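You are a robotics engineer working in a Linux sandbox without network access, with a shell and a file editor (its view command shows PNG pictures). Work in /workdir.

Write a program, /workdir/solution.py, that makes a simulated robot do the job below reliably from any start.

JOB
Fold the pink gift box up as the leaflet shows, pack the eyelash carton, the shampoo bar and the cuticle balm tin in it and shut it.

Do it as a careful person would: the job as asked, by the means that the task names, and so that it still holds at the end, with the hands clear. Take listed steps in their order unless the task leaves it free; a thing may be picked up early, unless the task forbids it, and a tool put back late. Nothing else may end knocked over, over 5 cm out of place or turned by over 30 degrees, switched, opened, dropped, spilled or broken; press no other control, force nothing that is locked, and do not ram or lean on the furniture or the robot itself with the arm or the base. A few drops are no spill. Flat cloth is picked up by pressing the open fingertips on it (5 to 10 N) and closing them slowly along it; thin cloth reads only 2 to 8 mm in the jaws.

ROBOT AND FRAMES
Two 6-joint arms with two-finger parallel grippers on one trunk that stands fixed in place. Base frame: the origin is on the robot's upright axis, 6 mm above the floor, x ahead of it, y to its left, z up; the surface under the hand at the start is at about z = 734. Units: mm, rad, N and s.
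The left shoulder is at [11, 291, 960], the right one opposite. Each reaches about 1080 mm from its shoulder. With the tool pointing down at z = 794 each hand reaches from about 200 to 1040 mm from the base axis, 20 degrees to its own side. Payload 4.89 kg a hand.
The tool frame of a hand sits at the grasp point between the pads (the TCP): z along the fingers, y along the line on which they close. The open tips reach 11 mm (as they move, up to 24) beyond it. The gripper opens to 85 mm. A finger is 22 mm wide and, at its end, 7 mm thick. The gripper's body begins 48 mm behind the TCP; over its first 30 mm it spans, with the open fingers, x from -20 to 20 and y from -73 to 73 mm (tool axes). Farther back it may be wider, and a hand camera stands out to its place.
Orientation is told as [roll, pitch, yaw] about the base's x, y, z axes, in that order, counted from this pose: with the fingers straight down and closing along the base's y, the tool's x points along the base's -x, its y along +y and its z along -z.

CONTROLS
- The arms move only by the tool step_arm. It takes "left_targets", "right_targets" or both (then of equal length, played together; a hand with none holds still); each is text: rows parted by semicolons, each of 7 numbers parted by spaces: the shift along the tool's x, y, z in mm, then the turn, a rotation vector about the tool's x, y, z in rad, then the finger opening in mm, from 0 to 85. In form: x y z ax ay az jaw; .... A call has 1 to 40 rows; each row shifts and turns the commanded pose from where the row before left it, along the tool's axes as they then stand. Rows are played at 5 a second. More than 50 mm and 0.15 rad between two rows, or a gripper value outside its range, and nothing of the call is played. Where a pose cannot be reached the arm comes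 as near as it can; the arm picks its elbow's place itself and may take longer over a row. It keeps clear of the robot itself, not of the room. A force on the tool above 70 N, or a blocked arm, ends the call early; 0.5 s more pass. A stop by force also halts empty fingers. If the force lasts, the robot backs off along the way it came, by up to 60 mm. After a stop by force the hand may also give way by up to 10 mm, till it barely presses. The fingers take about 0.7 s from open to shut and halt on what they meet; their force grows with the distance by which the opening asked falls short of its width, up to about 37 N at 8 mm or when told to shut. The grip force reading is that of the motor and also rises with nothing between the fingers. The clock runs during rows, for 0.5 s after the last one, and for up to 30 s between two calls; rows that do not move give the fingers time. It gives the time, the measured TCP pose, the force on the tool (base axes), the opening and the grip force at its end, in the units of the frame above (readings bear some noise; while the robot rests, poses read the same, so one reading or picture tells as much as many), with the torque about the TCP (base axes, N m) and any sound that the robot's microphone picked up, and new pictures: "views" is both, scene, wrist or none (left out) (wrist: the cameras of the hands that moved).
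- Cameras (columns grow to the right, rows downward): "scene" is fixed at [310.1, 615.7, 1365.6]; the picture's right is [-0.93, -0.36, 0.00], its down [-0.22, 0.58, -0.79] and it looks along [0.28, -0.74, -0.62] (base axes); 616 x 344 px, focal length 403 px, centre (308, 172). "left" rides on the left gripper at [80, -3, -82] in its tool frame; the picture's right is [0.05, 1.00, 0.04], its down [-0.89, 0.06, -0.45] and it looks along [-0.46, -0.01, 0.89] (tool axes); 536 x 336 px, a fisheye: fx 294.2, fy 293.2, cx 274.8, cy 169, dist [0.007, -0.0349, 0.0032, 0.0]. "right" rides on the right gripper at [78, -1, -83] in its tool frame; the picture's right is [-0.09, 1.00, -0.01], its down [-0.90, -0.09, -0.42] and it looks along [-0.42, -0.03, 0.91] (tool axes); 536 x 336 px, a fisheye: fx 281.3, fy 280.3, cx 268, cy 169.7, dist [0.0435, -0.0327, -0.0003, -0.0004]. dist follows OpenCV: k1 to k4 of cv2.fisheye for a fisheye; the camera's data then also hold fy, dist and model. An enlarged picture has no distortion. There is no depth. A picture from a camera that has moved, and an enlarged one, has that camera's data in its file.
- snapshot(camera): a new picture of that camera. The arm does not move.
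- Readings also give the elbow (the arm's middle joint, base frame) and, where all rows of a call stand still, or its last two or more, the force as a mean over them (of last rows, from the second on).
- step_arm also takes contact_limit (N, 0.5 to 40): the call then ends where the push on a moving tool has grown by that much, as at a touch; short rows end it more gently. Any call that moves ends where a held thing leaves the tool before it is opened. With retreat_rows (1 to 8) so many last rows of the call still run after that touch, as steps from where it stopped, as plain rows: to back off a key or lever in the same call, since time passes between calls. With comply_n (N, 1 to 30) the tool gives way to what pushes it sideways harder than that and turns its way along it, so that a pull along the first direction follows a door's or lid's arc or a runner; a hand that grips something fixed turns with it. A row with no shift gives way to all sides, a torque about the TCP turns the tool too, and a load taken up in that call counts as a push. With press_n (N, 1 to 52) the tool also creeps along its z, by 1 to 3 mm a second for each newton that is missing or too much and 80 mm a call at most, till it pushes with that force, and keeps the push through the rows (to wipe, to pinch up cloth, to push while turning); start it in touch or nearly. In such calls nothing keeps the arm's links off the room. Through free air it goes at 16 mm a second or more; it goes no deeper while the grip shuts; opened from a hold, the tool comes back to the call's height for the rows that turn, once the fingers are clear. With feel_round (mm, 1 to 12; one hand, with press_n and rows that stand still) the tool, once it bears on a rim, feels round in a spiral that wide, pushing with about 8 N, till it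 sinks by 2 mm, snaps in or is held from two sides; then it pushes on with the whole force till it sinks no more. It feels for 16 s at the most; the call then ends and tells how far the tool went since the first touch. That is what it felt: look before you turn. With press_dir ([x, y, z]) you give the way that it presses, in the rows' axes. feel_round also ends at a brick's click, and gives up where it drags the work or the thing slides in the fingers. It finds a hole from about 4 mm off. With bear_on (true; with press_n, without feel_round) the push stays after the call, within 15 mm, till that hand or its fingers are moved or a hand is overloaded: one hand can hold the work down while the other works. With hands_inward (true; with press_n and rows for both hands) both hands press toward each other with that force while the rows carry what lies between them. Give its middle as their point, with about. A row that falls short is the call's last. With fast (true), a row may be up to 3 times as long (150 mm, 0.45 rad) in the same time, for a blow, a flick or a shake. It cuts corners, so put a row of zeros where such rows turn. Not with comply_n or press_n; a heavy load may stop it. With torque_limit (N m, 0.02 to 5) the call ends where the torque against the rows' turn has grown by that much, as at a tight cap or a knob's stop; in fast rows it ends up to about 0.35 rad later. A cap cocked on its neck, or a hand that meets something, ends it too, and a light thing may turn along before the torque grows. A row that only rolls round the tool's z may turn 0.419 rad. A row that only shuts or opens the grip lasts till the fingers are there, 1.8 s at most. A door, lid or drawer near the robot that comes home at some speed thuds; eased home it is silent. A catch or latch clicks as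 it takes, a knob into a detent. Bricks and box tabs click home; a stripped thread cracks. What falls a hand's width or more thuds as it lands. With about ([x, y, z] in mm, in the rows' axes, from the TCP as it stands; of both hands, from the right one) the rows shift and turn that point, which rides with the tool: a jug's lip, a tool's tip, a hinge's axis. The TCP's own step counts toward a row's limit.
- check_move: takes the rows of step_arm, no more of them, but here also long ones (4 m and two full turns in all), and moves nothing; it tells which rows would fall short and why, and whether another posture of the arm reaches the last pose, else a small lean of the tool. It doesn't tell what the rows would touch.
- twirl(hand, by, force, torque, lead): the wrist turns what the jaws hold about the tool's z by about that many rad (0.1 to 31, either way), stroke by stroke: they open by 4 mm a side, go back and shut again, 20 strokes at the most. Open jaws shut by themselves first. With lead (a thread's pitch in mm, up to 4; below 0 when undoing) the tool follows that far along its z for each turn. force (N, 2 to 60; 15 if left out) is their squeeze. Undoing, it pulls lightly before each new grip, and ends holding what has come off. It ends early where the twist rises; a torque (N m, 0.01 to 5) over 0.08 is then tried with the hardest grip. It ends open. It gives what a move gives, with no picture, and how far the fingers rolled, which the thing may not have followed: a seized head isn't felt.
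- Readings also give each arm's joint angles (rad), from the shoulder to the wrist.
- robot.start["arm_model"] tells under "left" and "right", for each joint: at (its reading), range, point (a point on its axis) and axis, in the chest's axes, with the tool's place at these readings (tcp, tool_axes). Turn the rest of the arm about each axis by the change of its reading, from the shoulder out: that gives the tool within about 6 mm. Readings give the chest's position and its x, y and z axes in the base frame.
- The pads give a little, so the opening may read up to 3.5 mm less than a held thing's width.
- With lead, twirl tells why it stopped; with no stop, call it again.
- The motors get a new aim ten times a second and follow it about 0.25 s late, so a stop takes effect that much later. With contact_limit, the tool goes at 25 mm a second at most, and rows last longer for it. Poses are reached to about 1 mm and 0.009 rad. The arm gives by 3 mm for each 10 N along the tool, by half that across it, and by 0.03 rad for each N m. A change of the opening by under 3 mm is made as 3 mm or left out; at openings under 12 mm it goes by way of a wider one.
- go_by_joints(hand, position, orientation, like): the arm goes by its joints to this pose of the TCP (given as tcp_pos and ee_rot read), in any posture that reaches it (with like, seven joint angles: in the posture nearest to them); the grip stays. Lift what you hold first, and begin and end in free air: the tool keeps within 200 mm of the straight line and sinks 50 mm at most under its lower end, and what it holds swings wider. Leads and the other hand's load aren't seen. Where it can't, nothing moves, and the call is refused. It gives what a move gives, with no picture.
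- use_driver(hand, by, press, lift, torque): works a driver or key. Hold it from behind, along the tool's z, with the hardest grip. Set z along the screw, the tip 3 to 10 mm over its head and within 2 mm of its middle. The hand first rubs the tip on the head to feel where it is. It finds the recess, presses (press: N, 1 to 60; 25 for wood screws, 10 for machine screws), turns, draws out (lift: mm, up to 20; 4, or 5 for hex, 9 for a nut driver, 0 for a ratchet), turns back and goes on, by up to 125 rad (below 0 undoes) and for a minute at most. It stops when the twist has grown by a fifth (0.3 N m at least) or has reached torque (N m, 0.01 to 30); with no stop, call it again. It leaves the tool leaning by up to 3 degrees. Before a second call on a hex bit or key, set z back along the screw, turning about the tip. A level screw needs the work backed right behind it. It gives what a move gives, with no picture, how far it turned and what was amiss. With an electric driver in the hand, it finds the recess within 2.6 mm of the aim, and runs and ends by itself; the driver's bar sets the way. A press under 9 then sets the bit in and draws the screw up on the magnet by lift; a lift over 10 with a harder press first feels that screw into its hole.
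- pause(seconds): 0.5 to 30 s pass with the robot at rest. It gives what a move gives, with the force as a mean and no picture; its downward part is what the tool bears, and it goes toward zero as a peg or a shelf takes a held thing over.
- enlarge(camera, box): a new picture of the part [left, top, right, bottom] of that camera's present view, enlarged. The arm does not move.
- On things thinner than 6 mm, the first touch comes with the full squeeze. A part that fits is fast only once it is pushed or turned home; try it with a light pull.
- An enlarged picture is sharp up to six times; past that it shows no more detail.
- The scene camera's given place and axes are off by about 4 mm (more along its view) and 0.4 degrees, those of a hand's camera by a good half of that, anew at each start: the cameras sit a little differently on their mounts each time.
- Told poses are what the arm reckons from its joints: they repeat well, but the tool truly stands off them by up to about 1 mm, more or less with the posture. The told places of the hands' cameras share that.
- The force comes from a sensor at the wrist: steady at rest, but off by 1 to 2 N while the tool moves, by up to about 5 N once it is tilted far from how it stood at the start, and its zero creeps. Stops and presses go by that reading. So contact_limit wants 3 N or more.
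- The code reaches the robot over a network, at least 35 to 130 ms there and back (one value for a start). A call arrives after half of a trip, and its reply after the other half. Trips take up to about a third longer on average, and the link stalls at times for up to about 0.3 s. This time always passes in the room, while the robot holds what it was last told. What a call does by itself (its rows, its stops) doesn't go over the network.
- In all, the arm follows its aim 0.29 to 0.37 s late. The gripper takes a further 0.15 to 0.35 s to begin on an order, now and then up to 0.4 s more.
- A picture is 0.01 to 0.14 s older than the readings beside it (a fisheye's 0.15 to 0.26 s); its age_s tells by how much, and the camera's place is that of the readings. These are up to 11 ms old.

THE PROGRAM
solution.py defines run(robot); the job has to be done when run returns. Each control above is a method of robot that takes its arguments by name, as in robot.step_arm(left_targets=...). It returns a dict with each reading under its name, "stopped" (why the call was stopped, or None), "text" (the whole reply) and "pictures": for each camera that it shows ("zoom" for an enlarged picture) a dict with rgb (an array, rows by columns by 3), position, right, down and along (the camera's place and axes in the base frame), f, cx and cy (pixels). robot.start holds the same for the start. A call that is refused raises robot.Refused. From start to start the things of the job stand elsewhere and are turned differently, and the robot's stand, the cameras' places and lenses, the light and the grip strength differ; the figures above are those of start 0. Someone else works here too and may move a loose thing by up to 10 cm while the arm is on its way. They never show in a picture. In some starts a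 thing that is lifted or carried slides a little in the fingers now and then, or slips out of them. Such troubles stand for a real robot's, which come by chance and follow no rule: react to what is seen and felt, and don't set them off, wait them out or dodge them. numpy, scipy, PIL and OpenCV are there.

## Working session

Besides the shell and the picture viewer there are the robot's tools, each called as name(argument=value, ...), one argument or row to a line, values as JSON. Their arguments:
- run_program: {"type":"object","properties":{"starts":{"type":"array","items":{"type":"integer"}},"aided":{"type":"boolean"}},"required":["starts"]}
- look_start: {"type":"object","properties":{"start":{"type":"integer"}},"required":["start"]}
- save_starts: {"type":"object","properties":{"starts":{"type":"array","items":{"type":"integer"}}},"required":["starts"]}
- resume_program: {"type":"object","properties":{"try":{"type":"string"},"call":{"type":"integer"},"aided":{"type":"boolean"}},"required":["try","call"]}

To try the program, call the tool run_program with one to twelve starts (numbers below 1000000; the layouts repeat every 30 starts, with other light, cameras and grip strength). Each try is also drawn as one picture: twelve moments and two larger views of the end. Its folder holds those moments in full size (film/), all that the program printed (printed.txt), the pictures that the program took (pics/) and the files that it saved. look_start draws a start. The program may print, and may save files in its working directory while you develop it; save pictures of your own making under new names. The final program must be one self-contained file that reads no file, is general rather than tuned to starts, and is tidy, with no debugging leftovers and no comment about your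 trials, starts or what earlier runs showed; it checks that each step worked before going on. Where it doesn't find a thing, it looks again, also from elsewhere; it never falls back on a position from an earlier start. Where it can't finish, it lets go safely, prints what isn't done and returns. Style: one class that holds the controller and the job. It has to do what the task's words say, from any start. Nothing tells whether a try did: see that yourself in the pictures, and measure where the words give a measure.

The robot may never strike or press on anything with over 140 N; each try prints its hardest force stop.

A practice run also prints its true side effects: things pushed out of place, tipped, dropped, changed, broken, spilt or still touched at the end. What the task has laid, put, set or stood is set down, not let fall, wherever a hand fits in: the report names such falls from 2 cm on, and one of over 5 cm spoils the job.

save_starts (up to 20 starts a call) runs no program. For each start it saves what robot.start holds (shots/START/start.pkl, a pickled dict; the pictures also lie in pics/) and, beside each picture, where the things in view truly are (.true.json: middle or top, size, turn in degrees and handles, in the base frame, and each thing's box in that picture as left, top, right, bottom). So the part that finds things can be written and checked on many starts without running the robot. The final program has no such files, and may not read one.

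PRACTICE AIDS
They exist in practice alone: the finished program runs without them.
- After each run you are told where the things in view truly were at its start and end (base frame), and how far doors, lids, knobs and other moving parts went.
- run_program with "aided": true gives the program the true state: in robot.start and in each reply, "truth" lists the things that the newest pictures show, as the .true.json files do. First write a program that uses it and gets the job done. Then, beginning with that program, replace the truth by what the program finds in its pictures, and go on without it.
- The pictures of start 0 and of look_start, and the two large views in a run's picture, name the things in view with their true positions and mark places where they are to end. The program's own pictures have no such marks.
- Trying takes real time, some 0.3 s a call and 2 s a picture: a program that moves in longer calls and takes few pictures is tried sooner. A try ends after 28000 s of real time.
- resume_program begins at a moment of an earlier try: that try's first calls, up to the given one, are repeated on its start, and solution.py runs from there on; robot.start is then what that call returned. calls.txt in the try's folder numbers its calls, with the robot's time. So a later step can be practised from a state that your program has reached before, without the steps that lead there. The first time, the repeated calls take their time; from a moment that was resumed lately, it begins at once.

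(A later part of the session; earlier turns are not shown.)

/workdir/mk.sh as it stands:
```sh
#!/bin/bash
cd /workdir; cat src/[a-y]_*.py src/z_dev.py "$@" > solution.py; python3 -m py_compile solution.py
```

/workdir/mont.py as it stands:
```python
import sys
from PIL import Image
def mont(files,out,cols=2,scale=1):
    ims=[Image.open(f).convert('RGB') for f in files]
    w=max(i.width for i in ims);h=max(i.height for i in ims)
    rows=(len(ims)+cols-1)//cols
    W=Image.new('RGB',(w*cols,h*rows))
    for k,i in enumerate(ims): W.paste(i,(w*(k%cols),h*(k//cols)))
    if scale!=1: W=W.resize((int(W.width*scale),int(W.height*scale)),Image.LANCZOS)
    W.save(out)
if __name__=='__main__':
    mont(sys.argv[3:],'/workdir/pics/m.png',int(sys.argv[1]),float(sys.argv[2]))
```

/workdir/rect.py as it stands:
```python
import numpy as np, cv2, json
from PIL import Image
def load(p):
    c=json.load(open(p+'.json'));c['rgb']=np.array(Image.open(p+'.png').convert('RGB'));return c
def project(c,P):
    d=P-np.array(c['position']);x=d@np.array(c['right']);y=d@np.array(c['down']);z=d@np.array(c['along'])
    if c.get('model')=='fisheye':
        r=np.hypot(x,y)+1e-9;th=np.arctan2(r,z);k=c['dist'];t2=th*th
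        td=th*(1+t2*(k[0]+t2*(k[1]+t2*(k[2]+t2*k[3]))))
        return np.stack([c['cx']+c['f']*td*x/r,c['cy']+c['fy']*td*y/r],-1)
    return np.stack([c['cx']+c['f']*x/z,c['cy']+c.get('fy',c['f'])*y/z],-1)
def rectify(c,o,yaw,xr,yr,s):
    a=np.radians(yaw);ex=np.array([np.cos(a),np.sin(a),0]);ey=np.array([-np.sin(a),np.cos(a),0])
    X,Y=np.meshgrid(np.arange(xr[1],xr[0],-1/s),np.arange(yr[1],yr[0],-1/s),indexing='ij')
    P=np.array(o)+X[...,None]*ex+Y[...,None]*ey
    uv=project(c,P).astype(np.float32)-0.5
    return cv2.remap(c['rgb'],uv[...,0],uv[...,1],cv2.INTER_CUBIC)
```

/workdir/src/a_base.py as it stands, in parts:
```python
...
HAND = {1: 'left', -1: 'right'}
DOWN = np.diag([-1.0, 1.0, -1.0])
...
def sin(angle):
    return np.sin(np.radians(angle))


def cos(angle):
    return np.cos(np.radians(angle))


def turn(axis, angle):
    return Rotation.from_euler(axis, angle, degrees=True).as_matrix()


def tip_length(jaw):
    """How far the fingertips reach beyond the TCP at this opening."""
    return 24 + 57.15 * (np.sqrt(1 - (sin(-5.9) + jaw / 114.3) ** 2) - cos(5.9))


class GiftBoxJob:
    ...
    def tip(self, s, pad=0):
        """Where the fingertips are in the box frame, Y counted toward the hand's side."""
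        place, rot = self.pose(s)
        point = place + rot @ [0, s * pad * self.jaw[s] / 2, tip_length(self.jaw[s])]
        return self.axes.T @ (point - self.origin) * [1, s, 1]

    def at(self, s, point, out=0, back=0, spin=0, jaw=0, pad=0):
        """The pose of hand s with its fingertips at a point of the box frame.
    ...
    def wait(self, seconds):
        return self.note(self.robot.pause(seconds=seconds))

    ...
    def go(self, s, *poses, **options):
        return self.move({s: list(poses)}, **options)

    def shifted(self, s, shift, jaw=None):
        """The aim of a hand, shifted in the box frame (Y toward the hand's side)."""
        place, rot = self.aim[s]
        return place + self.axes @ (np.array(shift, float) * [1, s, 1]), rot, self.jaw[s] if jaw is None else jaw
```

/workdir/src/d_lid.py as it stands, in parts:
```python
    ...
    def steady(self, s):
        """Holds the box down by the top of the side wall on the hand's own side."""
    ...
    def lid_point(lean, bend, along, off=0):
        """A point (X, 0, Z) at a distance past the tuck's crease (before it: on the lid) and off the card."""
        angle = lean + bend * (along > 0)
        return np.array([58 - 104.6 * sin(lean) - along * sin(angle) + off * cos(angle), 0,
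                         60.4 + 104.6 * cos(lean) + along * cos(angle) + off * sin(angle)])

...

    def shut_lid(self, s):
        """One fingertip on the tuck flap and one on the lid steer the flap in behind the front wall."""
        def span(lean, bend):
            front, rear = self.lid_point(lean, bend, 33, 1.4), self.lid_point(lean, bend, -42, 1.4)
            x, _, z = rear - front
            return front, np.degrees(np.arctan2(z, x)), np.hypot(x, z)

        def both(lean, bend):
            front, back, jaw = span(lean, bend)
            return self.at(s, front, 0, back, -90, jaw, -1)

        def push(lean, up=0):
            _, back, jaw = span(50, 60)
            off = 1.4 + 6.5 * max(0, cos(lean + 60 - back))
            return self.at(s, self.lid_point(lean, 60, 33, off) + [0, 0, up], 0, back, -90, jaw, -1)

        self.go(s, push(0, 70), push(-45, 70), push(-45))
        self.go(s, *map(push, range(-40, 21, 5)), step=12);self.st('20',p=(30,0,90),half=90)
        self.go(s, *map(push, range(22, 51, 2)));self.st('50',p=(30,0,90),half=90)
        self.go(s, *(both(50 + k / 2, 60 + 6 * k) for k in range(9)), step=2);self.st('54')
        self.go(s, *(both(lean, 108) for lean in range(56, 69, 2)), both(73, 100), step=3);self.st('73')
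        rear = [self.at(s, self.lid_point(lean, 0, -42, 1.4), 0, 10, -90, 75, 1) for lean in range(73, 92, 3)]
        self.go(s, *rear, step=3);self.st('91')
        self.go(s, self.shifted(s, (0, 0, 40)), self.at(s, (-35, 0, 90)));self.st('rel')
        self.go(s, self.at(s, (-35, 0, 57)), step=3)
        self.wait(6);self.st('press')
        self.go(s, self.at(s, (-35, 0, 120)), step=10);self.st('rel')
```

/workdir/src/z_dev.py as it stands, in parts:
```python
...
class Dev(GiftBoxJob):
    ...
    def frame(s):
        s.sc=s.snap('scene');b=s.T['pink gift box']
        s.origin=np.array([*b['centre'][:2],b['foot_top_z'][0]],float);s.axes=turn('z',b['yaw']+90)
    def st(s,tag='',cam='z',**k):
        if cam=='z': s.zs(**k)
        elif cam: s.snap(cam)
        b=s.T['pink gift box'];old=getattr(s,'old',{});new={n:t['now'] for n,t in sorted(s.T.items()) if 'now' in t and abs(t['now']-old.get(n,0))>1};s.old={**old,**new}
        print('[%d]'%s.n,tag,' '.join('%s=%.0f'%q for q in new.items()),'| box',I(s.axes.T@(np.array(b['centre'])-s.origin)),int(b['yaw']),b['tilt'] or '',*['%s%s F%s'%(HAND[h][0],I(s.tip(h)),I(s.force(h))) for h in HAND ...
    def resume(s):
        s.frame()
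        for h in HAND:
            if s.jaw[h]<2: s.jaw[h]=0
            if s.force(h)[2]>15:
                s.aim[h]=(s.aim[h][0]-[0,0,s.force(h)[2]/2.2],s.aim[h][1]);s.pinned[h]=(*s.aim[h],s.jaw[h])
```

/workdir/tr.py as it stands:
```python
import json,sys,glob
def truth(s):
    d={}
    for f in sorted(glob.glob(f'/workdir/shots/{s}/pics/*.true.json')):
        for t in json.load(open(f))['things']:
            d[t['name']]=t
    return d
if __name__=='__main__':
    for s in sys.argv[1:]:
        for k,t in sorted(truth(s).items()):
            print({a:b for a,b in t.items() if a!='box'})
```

View /workdir/pics/m.png

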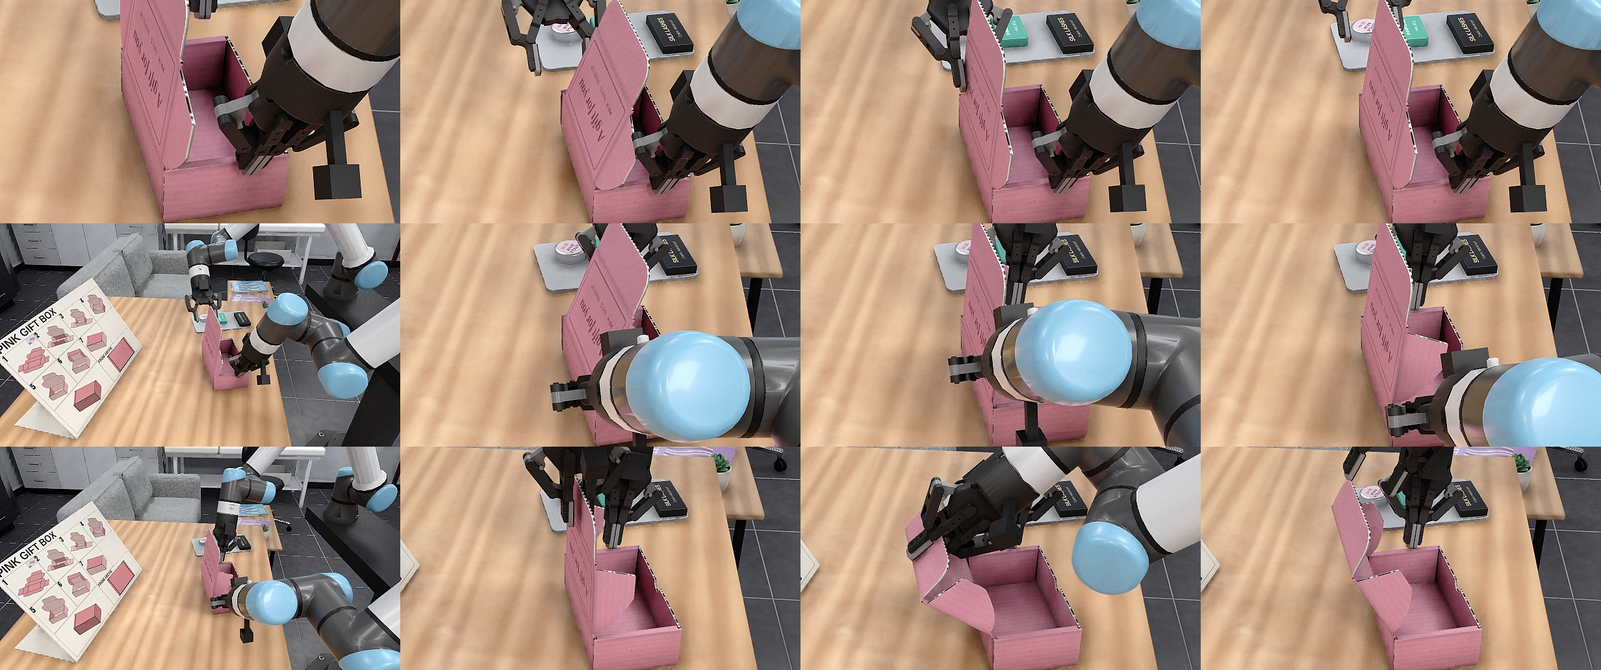

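```bash
cd /workdir && cat > /tmp/g.py <<'E'
import sys;sys.path.insert(0,'/workdir')
from tr import truth
import numpy as np
from scipy.spatial.distance import cdist
def outl(t,n):
    L,W,H=t['size'];a=np.radians(t['yaw']);R=np.array([[np.cos(a),-np.sin(a)],[np.sin(a),np.cos(a)]])
    if 'tin' in n: p=L/2*np.c_[np.cos(np.linspace(0,6.28,200)),np.sin(np.linspace(0,6.28,200))]
    else:
        c=np.array([(1,1),(-1,1),(-1,-1),(1,-1),(1,1)])*[L/2,W/2];p=np.vstack([np.linspace(c[i],c[i+1],60) for i in range(4)])
    return p@R.T+t['centre'][:2],R
for i in range(20):
    t=truth(i);N=['shampoo bar','cuticle balm tin','eyelash carton']
    if not all(n in t for n in N): print(i,'missing');continue
    O={n:outl(t[n],n) for n in N};b=t[N[0]];R=O[N[0]][1];g=[]
    for n in N[1:]:
        q=(O[n][0]-b['centre'][:2])@R;m=abs(q[:,0])<13
        g.append(round(abs(q[m,1]).min()-b['size'][1]/2) if m.any() else 99)
    bx=t['pink gift box'];a=np.radians(bx['yaw']+90);B=np.array([[np.cos(a),-np.sin(a)],[np.sin(a),np.cos(a)]])
    print(i,'bar finger gap tin/carton',g,'|',*['%s %s y%d'%(n[0],np.round((np.array(t[n]['centre'][:2])-bx['centre'][:2])@B).astype(int),t[n]['yaw']-bx['yaw']) for n in N],'| base',np.array(t['gift goods board']['centre'][:2]).astype(int),int(b['yaw']))
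E
python3 /tmp/g.py
```

```text
0 bar finger gap tin/carton [25, 23] | s [-225 -277] y240 c [-178 -219] y-14 e [-232 -350] y66 | base [ 506 -336] 172
1 bar finger gap tin/carton [99, 49] | s [-105 -348] y35 c [-113 -454] y250 e [ -72 -272] y262 | base [ 650 -296] -49Traceback (most recent call last):
  File "/tmp/g.py", line 19, in <module>
    print(i,'bar finger gap tin/carton',g,'|',*['%s %s y%d'%(n[0],np.round((np.array(t[n]['centre'][:2])-bx['centre'][:2])@B).astype(int),t[n]['yaw']-bx['yaw']) for n in N],'| base',np.array(t['gift goods board']['centre'][:2]).astype(int),int(b['yaw']))
                                                                                                                                                                                               ~^^^^^^^^^^^^^^^^^^^^
KeyError: 'gift goods board'
```

```bash
cd /workdir && sed -i "s/t\['gift goods board'\]\['centre'\]/b['centre']/" /tmp/g.py && python3 /tmp/g.py; python3 - <<'E'
import json,glob
from rect import *
from tr import truth
ims=[]
for i in range(20):
    t=truth(i);N=['shampoo bar','cuticle balm tin','eyelash carton']
    if not all(n in t for n in N): continue
    c0=np.mean([t[n]['centre'] for n in N],0)+[0,0,8];best=None
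    for f in glob.glob(f'shots/{i}/pics/*.png'):
        c=load(f[:-4]);uv=project(c,c0);h,w=c['rgb'].shape[:2];n=sum(x['name'] in N for x in json.load(open(f[:-4]+'.true.json'))['things'])
        sc=n*10+c['f']/np.linalg.norm(c0-c['position'])
        if best is None or sc>best[0]: best=(sc,c)
    ims.append(rectify(best[1],c0,0,(-150,150),(-150,150),1))
while len(ims)%5: ims.append(ims[0]*0)
Image.fromarray(np.vstack([np.hstack(ims[i:i+5]) for i in range(0,len(ims),5)])).save('pics/m.png')
E
```

```text
0 bar finger gap tin/carton [25, 23] | s [-225 -277] y240 c [-178 -219] y-14 e [-232 -350] y66 | base [ 483 -339] 172
1 bar finger gap tin/carton [99, 49] | s [-105 -348] y35 c [-113 -454] y250 e [ -72 -272] y262 | base [ 635 -294] -49
2 bar finger gap tin/carton [99, 99] | s [ 276 -195] y74 c [ 344 -118] y246 e [ 183 -223] y51 | base [802 -49] -53
3 bar finger gap tin/carton [63, 28] | s [ 277 -268] y293 c [ 244 -161] y146 e [ 280 -341] y267 | base [ 673 -266] 174
4 bar finger gap tin/carton [99, 99] | s [-112 -431] y-80 c [-155 -493] y-5 e [ -52 -385] y220 | base [ 799 -195] -139
5 bar finger gap tin/carton [51, 14] | s [ 299 -381] y-48 c [ 362 -463] y116 e [ 234 -323] y219 | base [ 646 -264] -167
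6 bar finger gap tin/carton [99, 19] | s [ 105 -341] y188 c [   9 -302] y287 e [ 191 -308] y95 | base [ 656 -253] 79
7 bar finger gap tin/carton [99, 16] | s [-201 -308] y189 c [-258 -360] y189 e [-147 -241] y187 | base [ 625 -402] 121
8 bar finger gap tin/carton [20, 17] | s [ 110 -316] y250 c [  88 -383] y2 e [ 132 -253] y74 | base [ 697 -533] 142
9 bar finger gap tin/carton [99, 99] | s [-117 -288] y207 c [ -62 -360] y93 e [-166 -231] y-66 | base [ 544 -312] 135
10 bar finger gap tin/carton [17, 45] | s [ -59 -315] y-4 c [   5 -330] y143 e [-153 -294] y-2 | base [ 642 -318] -88
11 bar finger gap tin/carton [26, 16] | s [ 104 -488] y148 c [  61 -425] y24 e [ 170 -502] y153 | base [ 602 -151] 52
12 bar finger gap tin/carton [19, 99] | s [ 231 -211] y-21 c [ 299 -224] y191 e [ 149 -271] y198 | base [ 603 -445] -171
13 bar finger gap tin/carton [99, 99] | s [ 380 -323] y31 c [ 348 -228] y138 e [ 424 -389] y115 | base [653   6] -80
14 bar finger gap tin/carton [47, 17] | s [-167 -351] y-69 c [-193 -258] y207 e [-137 -410] y122 | base [685 -33] -120
15 bar finger gap tin/carton [99, 42] | s [-196 -228] y49 c [-187 -158] y166 e [-204 -327] y-117 | base [ 524 -285] -8
16 bar finger gap tin/carton [99, 21] | s [ 121 -339] y83 c [ 150 -429] y-78 e [ 116 -269] y-85 | base [ 760 -217] -5
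17 bar finger gap tin/carton [99, 56] | s [-162 -281] y-58 c [ -81 -298] y91 e [-254 -247] y158 | base [ 534 -346] -124
18 bar finger gap tin/carton [99, 99] | s [  67 -440] y37 c [ -44 -448] y185 e [ 163 -457] y168 | base [ 687 -209] -69
19 bar finger gap tin/carton [46, 14] | s [ 113 -384] y-12 c [ 191 -364] y-66 e [  30 -367] y268 | base [ 709 -106] -118
```

View /workdir/pics/m.png

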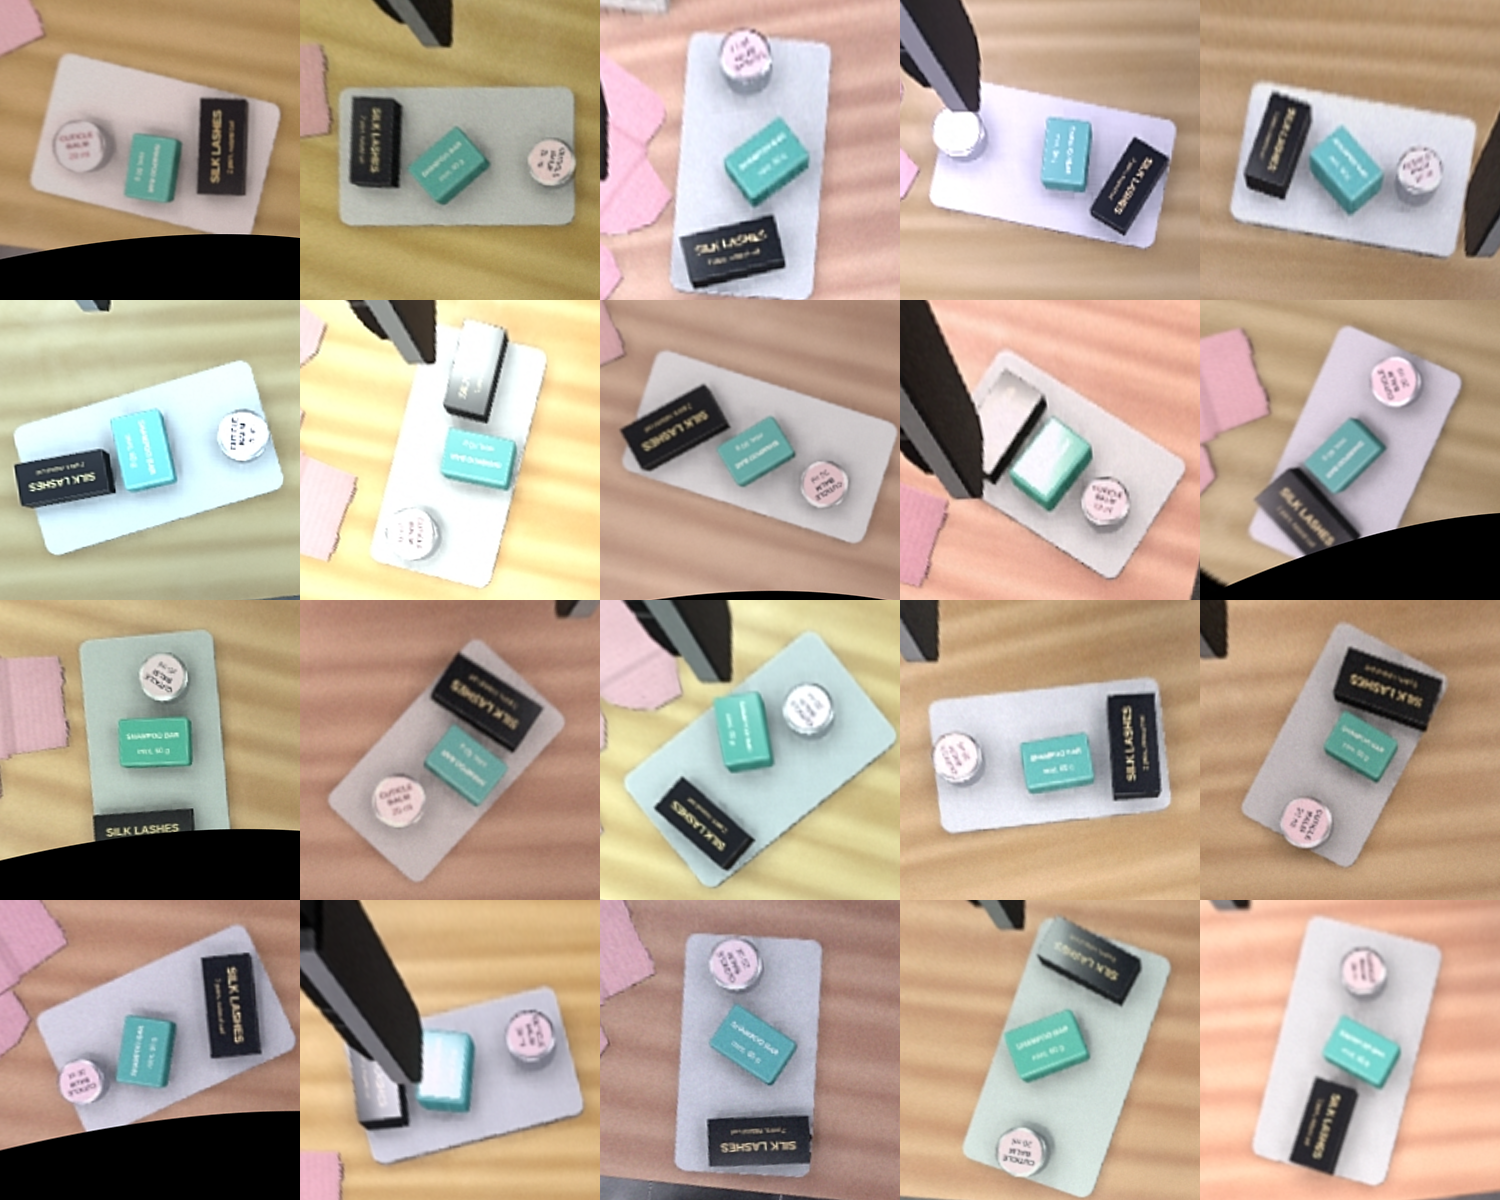

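```bash
cd /workdir
cat > src/e_pack.py <<'E'

    # ---- packing ----

    def pick(self, s, item, spin, lean):
        """Takes an item across its width; tells whether it is in the fingers."""
        x, y = item['middle'] * [1, s]
        width = item['size'][1]

        def pose(z, jaw):
            place, rot, _ = self.leaning(s, (x, y, item['foot'] + z), spin, lean, width)
            return place, rot, min(jaw, 85)

        depth = 4 + 11 * sin(lean)
        self.go(s, pose(60, width + 7), pose(28, width + 7))
        if not self.go(s, pose(depth, width + 7), step=4, contact_limit=5):
            self.go(s, self.shifted(s, (0, 0, 2), width + 7), self.shifted(s, (0, 0, 2), width + 25))
            self.go(s, self.shifted(s, (0, 0, 0), width + 7))
            if not self.go(s, pose(depth, width + 7), step=4, contact_limit=5):
                self.go(s, pose(60, width + 7))
                return False
        self.go(s, pose(depth, width - item['squeeze']));print('   grip w %.1f f %.1f'%(self.width(s),self.reading[HAND[s]+'_finger_force']))
        self.go(s, pose(depth + 26, self.jaw[s]), step=10)
        return True

    def leaning(self, s, point, spin, lean, jaw):
        """Like at(), with the wrist leaning toward the hand's camera, about the closing line."""
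        rot = self.axes @ turn('z', s * spin) @ turn('y', -lean) @ DOWN
        return self.origin + self.axes @ (np.array(point, float) * [1, s, 1]) - rot[:, 2] * tip_length(jaw), rot, jaw

    def put(self, s, item, point, spin, lean):
        width, jaw = self.width(s), self.jaw[s]

        def pose(x, y, z, jaw=jaw):
            return *self.leaning(s, (x, y, z + 4 + 11 * sin(lean)), spin, lean, width)[:2], jaw

        x, y, z = point
        start = self.tip(s)
        self.go(s, self.shifted(s, (0, max(0, 190 - start[1]), 0)), pose(-10, 190, 33), pose(-10, 175, 75),
                pose(-22, 130, 75), pose(-22, y, 75), pose(x, y, 72), pose(x, y, z + 15), step=25);self.st('over')
        self.go(s, pose(x, y, z - 1), step=3, contact_limit=5)
        self.go(s, self.shifted(s, (0, 0, 0), width + 6));self.st('open')
        self.go(s, self.shifted(s, (0, 0, 25)), step=10)

    def push_aside(self, s):
        self.go(s, self.at(s, (4, 15, 35)), self.at(s, (4, 15, 35)))
        self.go(s, self.at(s, (4, -32, 35)), self.at(s, (4, -32, 8)), step=12)
        self.go(s, self.at(s, (4, -3, 8)), step=6)
        self.go(s, self.at(s, (4, -10, 8)), self.at(s, (0, -10, 80)))
E
cat > t.py <<'E'
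def item(d,n,sq):
    t=d.T[n];m=d.axes.T@(np.array(t['centre'])-d.origin);a=t['yaw']-np.degrees(np.arctan2(d.axes[1,0],d.axes[0,0]))
    return dict(middle=m[:2],size=t['size'],foot=t['foot_top_z'][0]-d.origin[2],yaw=(a+90)%180-90,squeeze=sq,tilt=t['tilt'])
def pack(d):
    s=-1
    for n,sq,pt,sp,le in (('shampoo bar',8,(4,15,2.8),0,0),('cuticle balm tin',8,(11,-34,2.8),-38,15),('eyelash carton',2,(0,0,21),-90,0)):
        it=item(d,n,sq);spin=s*it['yaw'] if not le else 0
        d.go(s,d.at(s,(-15,200,110),0,0,spin,60))
        if not d.pick(s,it,spin,le): return
        d.put(s,it,pt,sp,le)
        if 'bar' in n: d.push_aside(s)
        else: d.go(s,d.shifted(s,(0,0,50)))
        d.go(s,d.shifted(s,(-40,0,20)),d.shifted(s,(-40,200,20)));d.st('rel');print(n,item(d,n,0))
def run(robot):
    d=Dev(robot);d.resume()
    d.go(1,d.at(1,(0,160,200),20,12,-90));d.steady(1);d.go(-1,d.shifted(-1,(0,20,50)))
    pack(d);d.frame()
    d.steady(-1);d.go(1,d.shifted(1,(0,20,50)),d.at(1,(0,150,240),15,0,-90,70))
    d.shut_lid(1)
E
./mk.sh t.py
```

```text
(no output)
```

resume_program(
  try="034_start10",
  call=193,
  aided=true,
)

```text
start 10: the program ran to its end; ended at 508 s after 74 calls; force stops 0; side effects: gift box right side is still touched; gift box right roll is still touched; picture: runs/035_start10/film.png
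truly, at the start (base frame, mm): pink gift box middle [668.0, 1.0, 742.0], turned -84.0 degrees; eyelash carton middle [547.0, -307.0, 754.0], turned -86.0 degrees; pink gift box inside top [672.0, 2.0, 743.0], turned -84.0 degrees; shampoo bar middle [642.0, -318.0, 756.0], turned -88.0 degrees; cuticle balm tin middle [708.0, -327.0, 756.0], turned 59.0 degrees; gift goods board middle [640.0, -314.0, 744.0], turned 95.0 degrees; pink gift box left wall top middle [653.0, 156.0, 742.0], turned to 0.0 degrees (shut 90.0, open 0.0); pink gift box left inner wall middle [650.0, 189.0, 742.0], turned to 0.0 degrees (shut 90.0, open 0.0); pink gift box left outer wall middle [656.0, 124.0, 742.0], turned to -0.0 degrees (shut 90.0, open 0.0); pink gift box left front ear middle [575.0, 106.0, 742.0], turned to -0.0 degrees (shut 90.0, open 0.0); pink gift box left back ear middle [739.0, 122.0, 742.0], turned to 0.0 degrees (shut 90.0, open 0.0); pink gift box left lid wing middle [823.0, 120.0, 742.0], turned to 0.0 degrees (shut 90.0, open 0.0); pink gift box front wall middle [585.0, -7.0, 742.0], turned to 0.0 degrees (shut 90.0, open 0.0); pink gift box right inner wall middle [686.0, -186.0, 742.0], turned to 0.0 degrees (shut 90.0, open 0.0); pink gift box back wall middle [751.0, 9.0, 742.0], turned to -0.0 degrees (shut 90.0, open 0.0); pink gift box right wall top middle [683.0, -154.0, 742.0], turned to 0.0 degrees (shut 90.0, open 0.0)
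truly, at the end (base frame, mm): pink gift box middle [670.0, 5.0, 742.0], turned -77.0 degrees; eyelash carton middle [665.0, 6.0, 769.0], turned -75.0 degrees; pink gift box inside top [674.0, 6.0, 744.0], turned -77.0 degrees; cuticle balm tin middle [668.0, 42.0, 752.0], turned 108.0 degrees; pink gift box right wall top middle [691.0, -83.0, 801.0], turned to 90.3 degrees (shut 90.0, open 0.0); pink gift box right front ear middle [661.0, -90.0, 770.0], turned to 89.5 degrees (shut 90.0, open 0.0); pink gift box right outer wall middle [692.0, -86.0, 772.0], turned to 89.5 degrees (shut 90.0, open 0.0); pink gift box right inner wall middle [690.0, -79.0, 772.0], turned to 89.0 degrees (shut 90.0, open 0.0); pink gift box right back ear middle [720.0, -76.0, 770.0], turned to 89.5 degrees (shut 90.0, open 0.0); pink gift box right lid wing middle [740.0, -61.0, 858.0], turned to 94.8 degrees (shut 90.0, open 0.0); pink gift box tuck flap middle [738.0, 21.0, 914.0], turned to 74.2 degrees (shut 90.0, open 0.0); pink gift box lid middle [741.0, 22.0, 850.0], turned to -21.0 degrees (shut 90.0, open 0.0); pink gift box left lid wing middle [702.0, 95.0, 858.0], turned to 94.0 degrees (shut 90.0, open 0.0); pink gift box front wall middle [617.0, -8.0, 771.0], turned to 89.3 degrees (shut 90.0, open 0.0); pink gift box left wall top middle [649.0, 92.0, 801.0], turned to 93.5 degrees (shut 90.0, open 0.0); pink gift box back wall middle [722.0, 17.0, 772.0], turned to 90.0 degrees (shut 90.0, open 0.0)
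truly, parts that move: pink gift box left wall top turns from 90 (shut) to 0 (open) degrees: 0 at the start, -0.3 to 97.4 on the way, 93.5 at the end; pink gift box left inner wall turns from 90 (shut) to 0 (open) degrees: 0 at the start, 0 to 106.4 on the way, 85.8 at the end; pink gift box left outer wall turns from 90 (shut) to 0 (open) degrees: -0 at the start, -0 to 90.4 on the way, 89.6 at the end; pink gift box left front ear turns from 90 (shut) to 0 (open) degrees: -0 at the start, -0 to 90 on the way, 89.5 at the end; pink gift box left back ear turns from 90 (shut) to 0 (open) degrees: 0 at the start, 0 to 90 on the way, 89.5 at the end; pink gift box left lid wing turns from 90 (shut) to 0 (open) degrees: 0 at the start, 0 to 161.7 on the way, 94 at the end; pink gift box front wall turns from 90 (shut) to 0 (open) degrees: 0 at the start, 0 to 89.5 on the way, 89.3 at the end; pink gift box right inner wall turns from 90 (shut) to 0 (open) degrees: 0 at the start, 0 to 110 on the way, 89 at the end
   grip w 49.1 f 30.2
[12] over bw=89 fw=90 l=-27 lbe=90 lfe=90 liw=85 llw=94 low=90 lwt=94 rbe=90 rfe=90 riw=89 rlw=95 row=90 rwt=90 tf=54 | box (1,0,2) -85  r(1,15,20) F(0,0,-1)
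[16] open  | box (1,0,2) -85  r(2,15,12) F(-1,0,0)
[23] rel  | box (1,0,2) -85 
shampoo bar {'middle': array([  1.1, -33.2]), 'size': [72.0, 49.0, 18.0], 'foot': np.float64(3.0), 'yaw': np.float64(-1.0), 'squeeze': 0, 'tilt': 0}
   grip w 48.0 f 29.9
[30] over  | box (1,0,2) -85  r(11,-34,24) F(0,0,0)
[34] open  | box (1,0,2) -85  r(11,-33,12) F(0,0,1)
[38] rel  | box (1,0,2) -85 
cuticle balm tin {'middle': array([11.1, 35.2]), 'size': [49.0, 49.0, 18.0], 'foot': np.float64(3.0), 'yaw': np.float64(-87.0), 'squeeze': 0, 'tilt': 0}
   grip w 47.6 f 4.1
[45] over  | box (1,0,2) -85  r(0,-1,40) F(0,-1,0)
[48] open  | box (1,0,2) -85  r(0,0,25) F(-1,0,0)
[52] rel  | box (1,0,2) -85 
eyelash carton {'middle': array([0.1, 1. ]), 'size': [100.0, 48.0, 15.0], 'foot': np.float64(21.0), 'yaw': np.float64(-90.0), 'squeeze': 0, 'tilt': 1}
  [57] ['left hand out of reach, approached as far as the arm can: row 6 (row 6: joint 3 at its end (1 is at the shoulder); short by 13.0 mm and 0.0 rad)']
  [58] ['left hand out of reach, approached as far as the arm can: row 2 (row 2: joint 3 at its end (1 is at the shoulder); short by 12.0 mm and 0.0 rad)']
[59] 20  | box (0,0,2) -85 
[61] 50 l=-19 tf=137 | box (0,0,2) -85  l(-21,0,111) F(-1,0,3)
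[63] 54 l=-20 tf=74 | box (1,0,2) -85  l(-14,-1,95) F(0,0,1)
[65] 73  | box (1,0,2) -85  l(-23,0,69) F(2,0,2)
[67] 91  | box (-14,6,2) -77  l(-41,0,54) F(0,0,1)
[69] rel  | box (-14,6,2) -77 
[72] press  | box (-14,6,2) -77  l(-35,0,57) F(0,0,1)
[74] rel  | box (-14,6,2) -77
```

```bash
cd /workdir && ls runs/035_start10/pics/*.png | xargs -n1 basename | tr '\n' ' '; python3 mont.py 4 0.65 $(ls runs/035_start10/pics/*.png | sed -n '3p;6p;9p;10p;12p;13p;14p;16p')
```

```text
231_zoom.png 232_scene.png 244_zoom.png 248_zoom.png 255_zoom.png 263_zoom.png 267_zoom.png 271_zoom.png 279_zoom.png 282_zoom.png 286_zoom.png 287_scene.png 293_zoom.png 295_zoom.png 297_zoom.png 299_zoom.png 302_zoom.png 304_zoom.png 307_zoom.png 309_zoom.png 
```

View /workdir/pics/m.png

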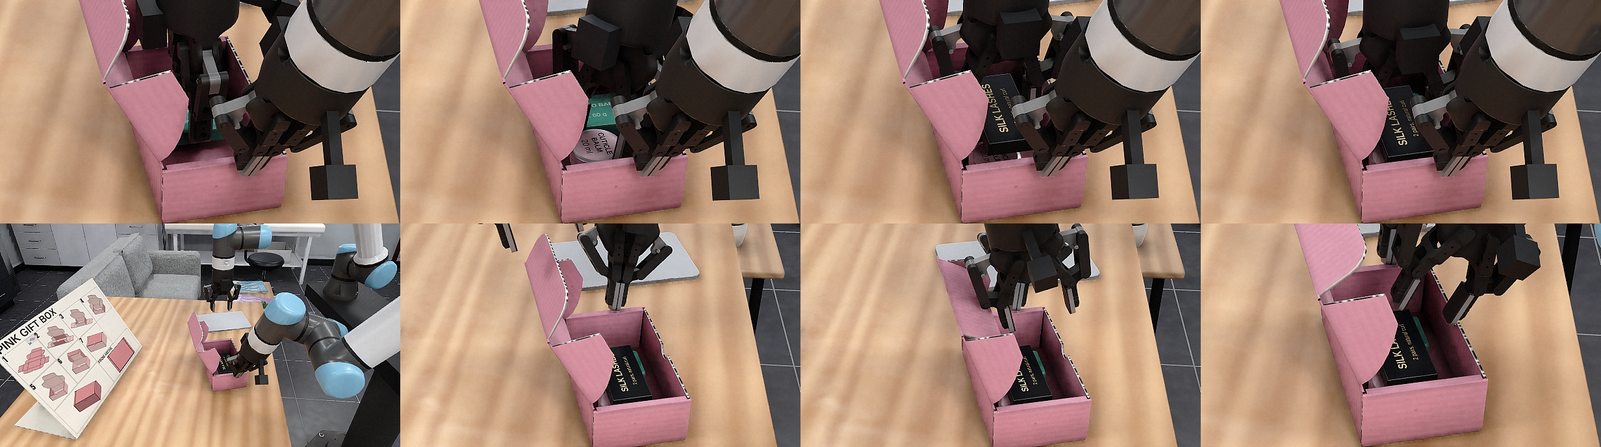

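```bash
cd /workdir && python3 - <<'E'
s=open('src/d_lid.py').read()
a=s.index("    def shut_lid")
s=s[:a]+'''    def shut_lid(self, s):
        """One fingertip on the tuck flap and one on the lid steer the flap in behind the front wall."""
        def push(lean, bend=62, up=0):
            jaw = np.interp(lean, [-10, 20], [0, 52])
            return self.at(s, self.lid_point(lean, bend, 33, 1.4) + [0, 0, up], 0, 10, -90, jaw, -1)

        def both(lean, bend):
            front = self.lid_point(lean, bend, 33, 1.4)
            x, _, z = self.lid_point(lean, bend, -45, 2.4) - front
            return self.at(s, front, 0, np.degrees(np.arctan2(z, x)), -90, 52, -1)

        self.go(s, push(0, up=60), push(-45, up=60), push(-45))
        self.go(s, *map(push, range(-40, 21, 5)), step=12);self.st('20',p=(30,0,90),half=90)
        self.go(s, *map(push, range(22, 51, 2)));self.st('50',p=(30,0,90),half=90)
        self.go(s, *(push(50 + k / 2, 60 + 6 * k) for k in range(1, 9)), step=2);self.st('54')
        self.go(s, *(both(lean, 108) for lean in range(56, 69, 2)), both(73, 100), step=3);self.st('73')
        rear = [self.at(s, self.lid_point(lean, 0, -45, 1.4), 0, 20, -90, 70, 1) for lean in range(73, 92, 3)]
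        self.go(s, *rear, step=3);self.st('91')
        self.go(s, self.shifted(s, (0, 0, 50)), self.at(s, (-35, 0, 90), 0, 0, -90));self.st('rel')
        self.go(s, self.at(s, (-35, 0, 57), 0, 0, -90), step=3)
        self.wait(6);self.st('press')
        self.go(s, self.at(s, (-35, 0, 120), 0, 0, -90), step=10);self.st('rel')
'''
s=s.replace("np.array([58 - 104.6","np.array([55 - 104.6")
open('src/d_lid.py','w').write(s)
E
cat > t.py <<'E'
def run(robot):
    d=Dev(robot);d.resume()
    d.shut_lid(1)
    d.go(-1,d.shifted(-1,(0,40,100)));d.wait(30);d.st('end')
E
./mk.sh t.py; sed -n 246,251p runs/035_start10/calls.txt
```

```text
246 465.8 s snapshot
247 467.3 s step_arm
248 469.1 s step_arm
249 471.0 s step_arm
250 473.8 s step_arm
251 475.8 s step_arm
```

resume_program(
  try="035_start10",
  call=249,
  aided=true,
)

```text
start 10: the program ran to its end; ended at 539 s after 22 calls; force stops 0; side effects: none; picture: runs/036_start10/film.png
truly, at the start (base frame, mm): pink gift box middle [668.0, 1.0, 742.0], turned -84.0 degrees; eyelash carton middle [547.0, -307.0, 754.0], turned -86.0 degrees; pink gift box inside top [672.0, 2.0, 743.0], turned -84.0 degrees; shampoo bar middle [642.0, -318.0, 756.0], turned -88.0 degrees; cuticle balm tin middle [708.0, -327.0, 756.0], turned 59.0 degrees; gift goods board middle [640.0, -314.0, 744.0], turned 95.0 degrees; pink gift box left wall top middle [653.0, 156.0, 742.0], turned to 0.0 degrees (shut 90.0, open 0.0); pink gift box left inner wall middle [650.0, 189.0, 742.0], turned to 0.0 degrees (shut 90.0, open 0.0); pink gift box left outer wall middle [656.0, 124.0, 742.0], turned to -0.0 degrees (shut 90.0, open 0.0); pink gift box left front ear middle [575.0, 106.0, 742.0], turned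 to -0.0 degrees (shut 90.0, open 0.0); pink gift box left back ear middle [739.0, 122.0, 742.0], turned to 0.0 degrees (shut 90.0, open 0.0); pink gift box left lid wing middle [823.0, 120.0, 742.0], turned to 0.0 degrees (shut 90.0, open 0.0); pink gift box front wall middle [585.0, -7.0, 742.0], turned to 0.0 degrees (shut 90.0, open 0.0); pink gift box right inner wall middle [686.0, -186.0, 742.0], turned to 0.0 degrees (shut 90.0, open 0.0); pink gift box back wall middle [751.0, 9.0, 742.0], turned to -0.0 degrees (shut 90.0, open 0.0); pink gift box right wall top middle [683.0, -154.0, 742.0], turned to 0.0 degrees (shut 90.0, open 0.0)
truly, at the end (base frame, mm): pink gift box middle [684.0, 1.0, 742.0], turned -85.0 degrees; eyelash carton middle [683.0, 1.0, 769.0], turned -84.0 degrees; pink gift box inside top [688.0, 1.0, 743.0], turned -85.0 degrees; pink gift box lid middle [685.0, 1.0, 799.0], turned to 91.3 degrees (shut 90.0, open 0.0); pink gift box front wall middle [630.0, -5.0, 771.0], turned to 89.2 degrees (shut 90.0, open 0.0); pink gift box tuck flap middle [633.0, -4.0, 770.0], turned to 88.2 degrees (shut 90.0, open 0.0); pink gift box right wall top middle [693.0, -89.0, 801.0], turned to 90.3 degrees (shut 90.0, open 0.0); pink gift box left wall top middle [676.0, 90.0, 801.0], turned to 94.2 degrees (shut 90.0, open 0.0); pink gift box right lid wing middle [693.0, -79.0, 777.0], turned to 94.9 degrees (shut 90.0, open 0.0); pink gift box left lid wing middle [677.0, 81.0, 777.0], turned to 94.1 degrees (shut 90.0, open 0.0); pink gift box back wall middle [737.0, 6.0, 772.0], turned to 91.2 degrees (shut 90.0, open 0.0); pink gift box right front ear middle [662.0, -92.0, 770.0], turned to 89.5 degrees (shut 90.0, open 0.0); pink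 gift box right inner wall middle [692.0, -85.0, 772.0], turned to 89.0 degrees (shut 90.0, open 0.0); pink gift box left inner wall middle [676.0, 86.0, 771.0], turned to 85.1 degrees (shut 90.0, open 0.0); pink gift box right outer wall middle [693.0, -93.0, 772.0], turned to 89.5 degrees (shut 90.0, open 0.0); pink gift box left outer wall middle [675.0, 94.0, 772.0], turned to 89.6 degrees (shut 90.0, open 0.0)
truly, parts that move: pink gift box left wall top turns from 90 (shut) to 0 (open) degrees: 0 at the start, 0 to 94.2 on the way, 94.2 at the end; pink gift box left inner wall turns from 90 (shut) to 0 (open) degrees: 0 at the start, 0 to 85.1 on the way, 85.1 at the end; pink gift box left outer wall turns from 90 (shut) to 0 (open) degrees: -0 at the start, -0 to 90.4 on the way, 89.6 at the end; pink gift box left front ear turns from 90 (shut) to 0 (open) degrees: -0 at the start, -0 to -0 on the way, -0 at the end; pink gift box left back ear turns from 90 (shut) to 0 (open) degrees: 0 at the start, 0 to 0 on the way, 0 at the end; pink gift box left lid wing turns from 90 (shut) to 0 (open) degrees: 0 at the start, 0 to 94.1 on the way, 94.1 at the end; pink gift box front wall turns from 90 (shut) to 0 (open) degrees: 0 at the start, 0 to 89.5 on the way, 89.2 at the end; pink gift box right inner wall turns from 90 (shut) to 0 (open) degrees: 0 at the start, 0 to 89 on the way, 89 at the end
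[4] 20 bw=91 fw=90 l=20 llw=94 lwt=94 rbe=90 rfe=90 riw=89 rlw=95 row=90 rwt=90 tf=62 | box (0,0,2) -85  l(12,0,169) F(0,-1,1)
[6] 50 l=46 tf=68 | box (0,0,2) -85  l(-31,0,121) F(1,0,2)
[8] 54 l=51 tf=106 | box (1,0,2) -85  l(-17,0,96) F(-3,-1,3)
[10] 73 l=67 tf=104 | box (1,0,2) -85  l(-26,0,72) F(4,-1,7)
[12] 91 l=87 liw=85 tf=92 | box (0,0,2) -85  l(-38,1,50) F(1,-1,4)
[14] rel  | box (0,0,2) -85 
[17] press l=91 tf=88 | box (0,1,2) -85  l(-35,1,58) F(0,0,4)
[19] rel  | box (0,1,2) -85 
[22] end low=90 | box (0,1,2) -85  l(-35,0,120) F(0,0,1) r(-13,136,149) F(0,0,0)
```

View /workdir/runs/036_start10/film.png

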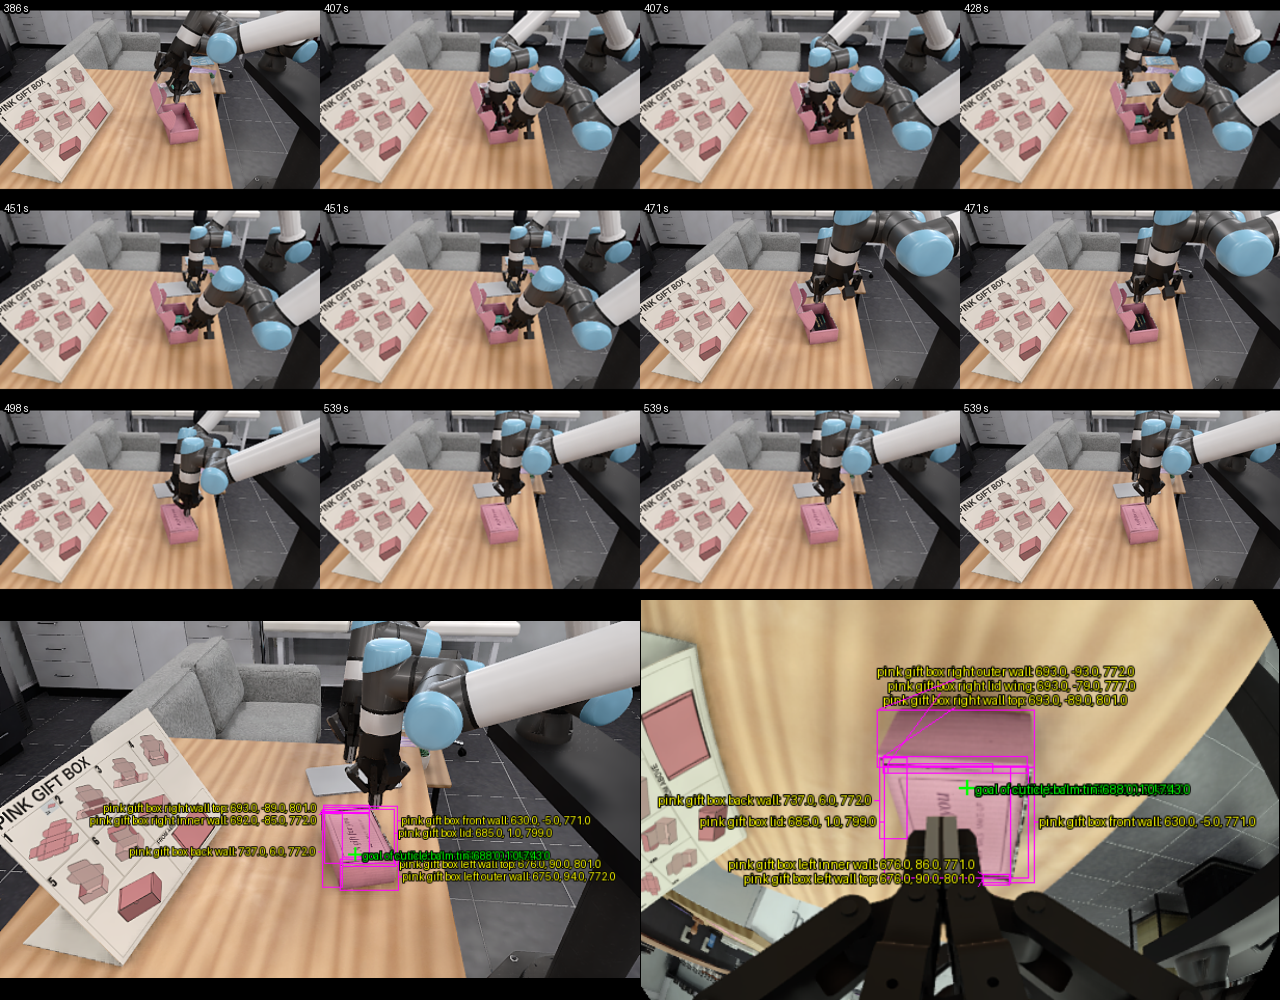

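```bash
cd /workdir
mkdir -p bak && cp -r src bak/src_036
```

```text
(no output)
```

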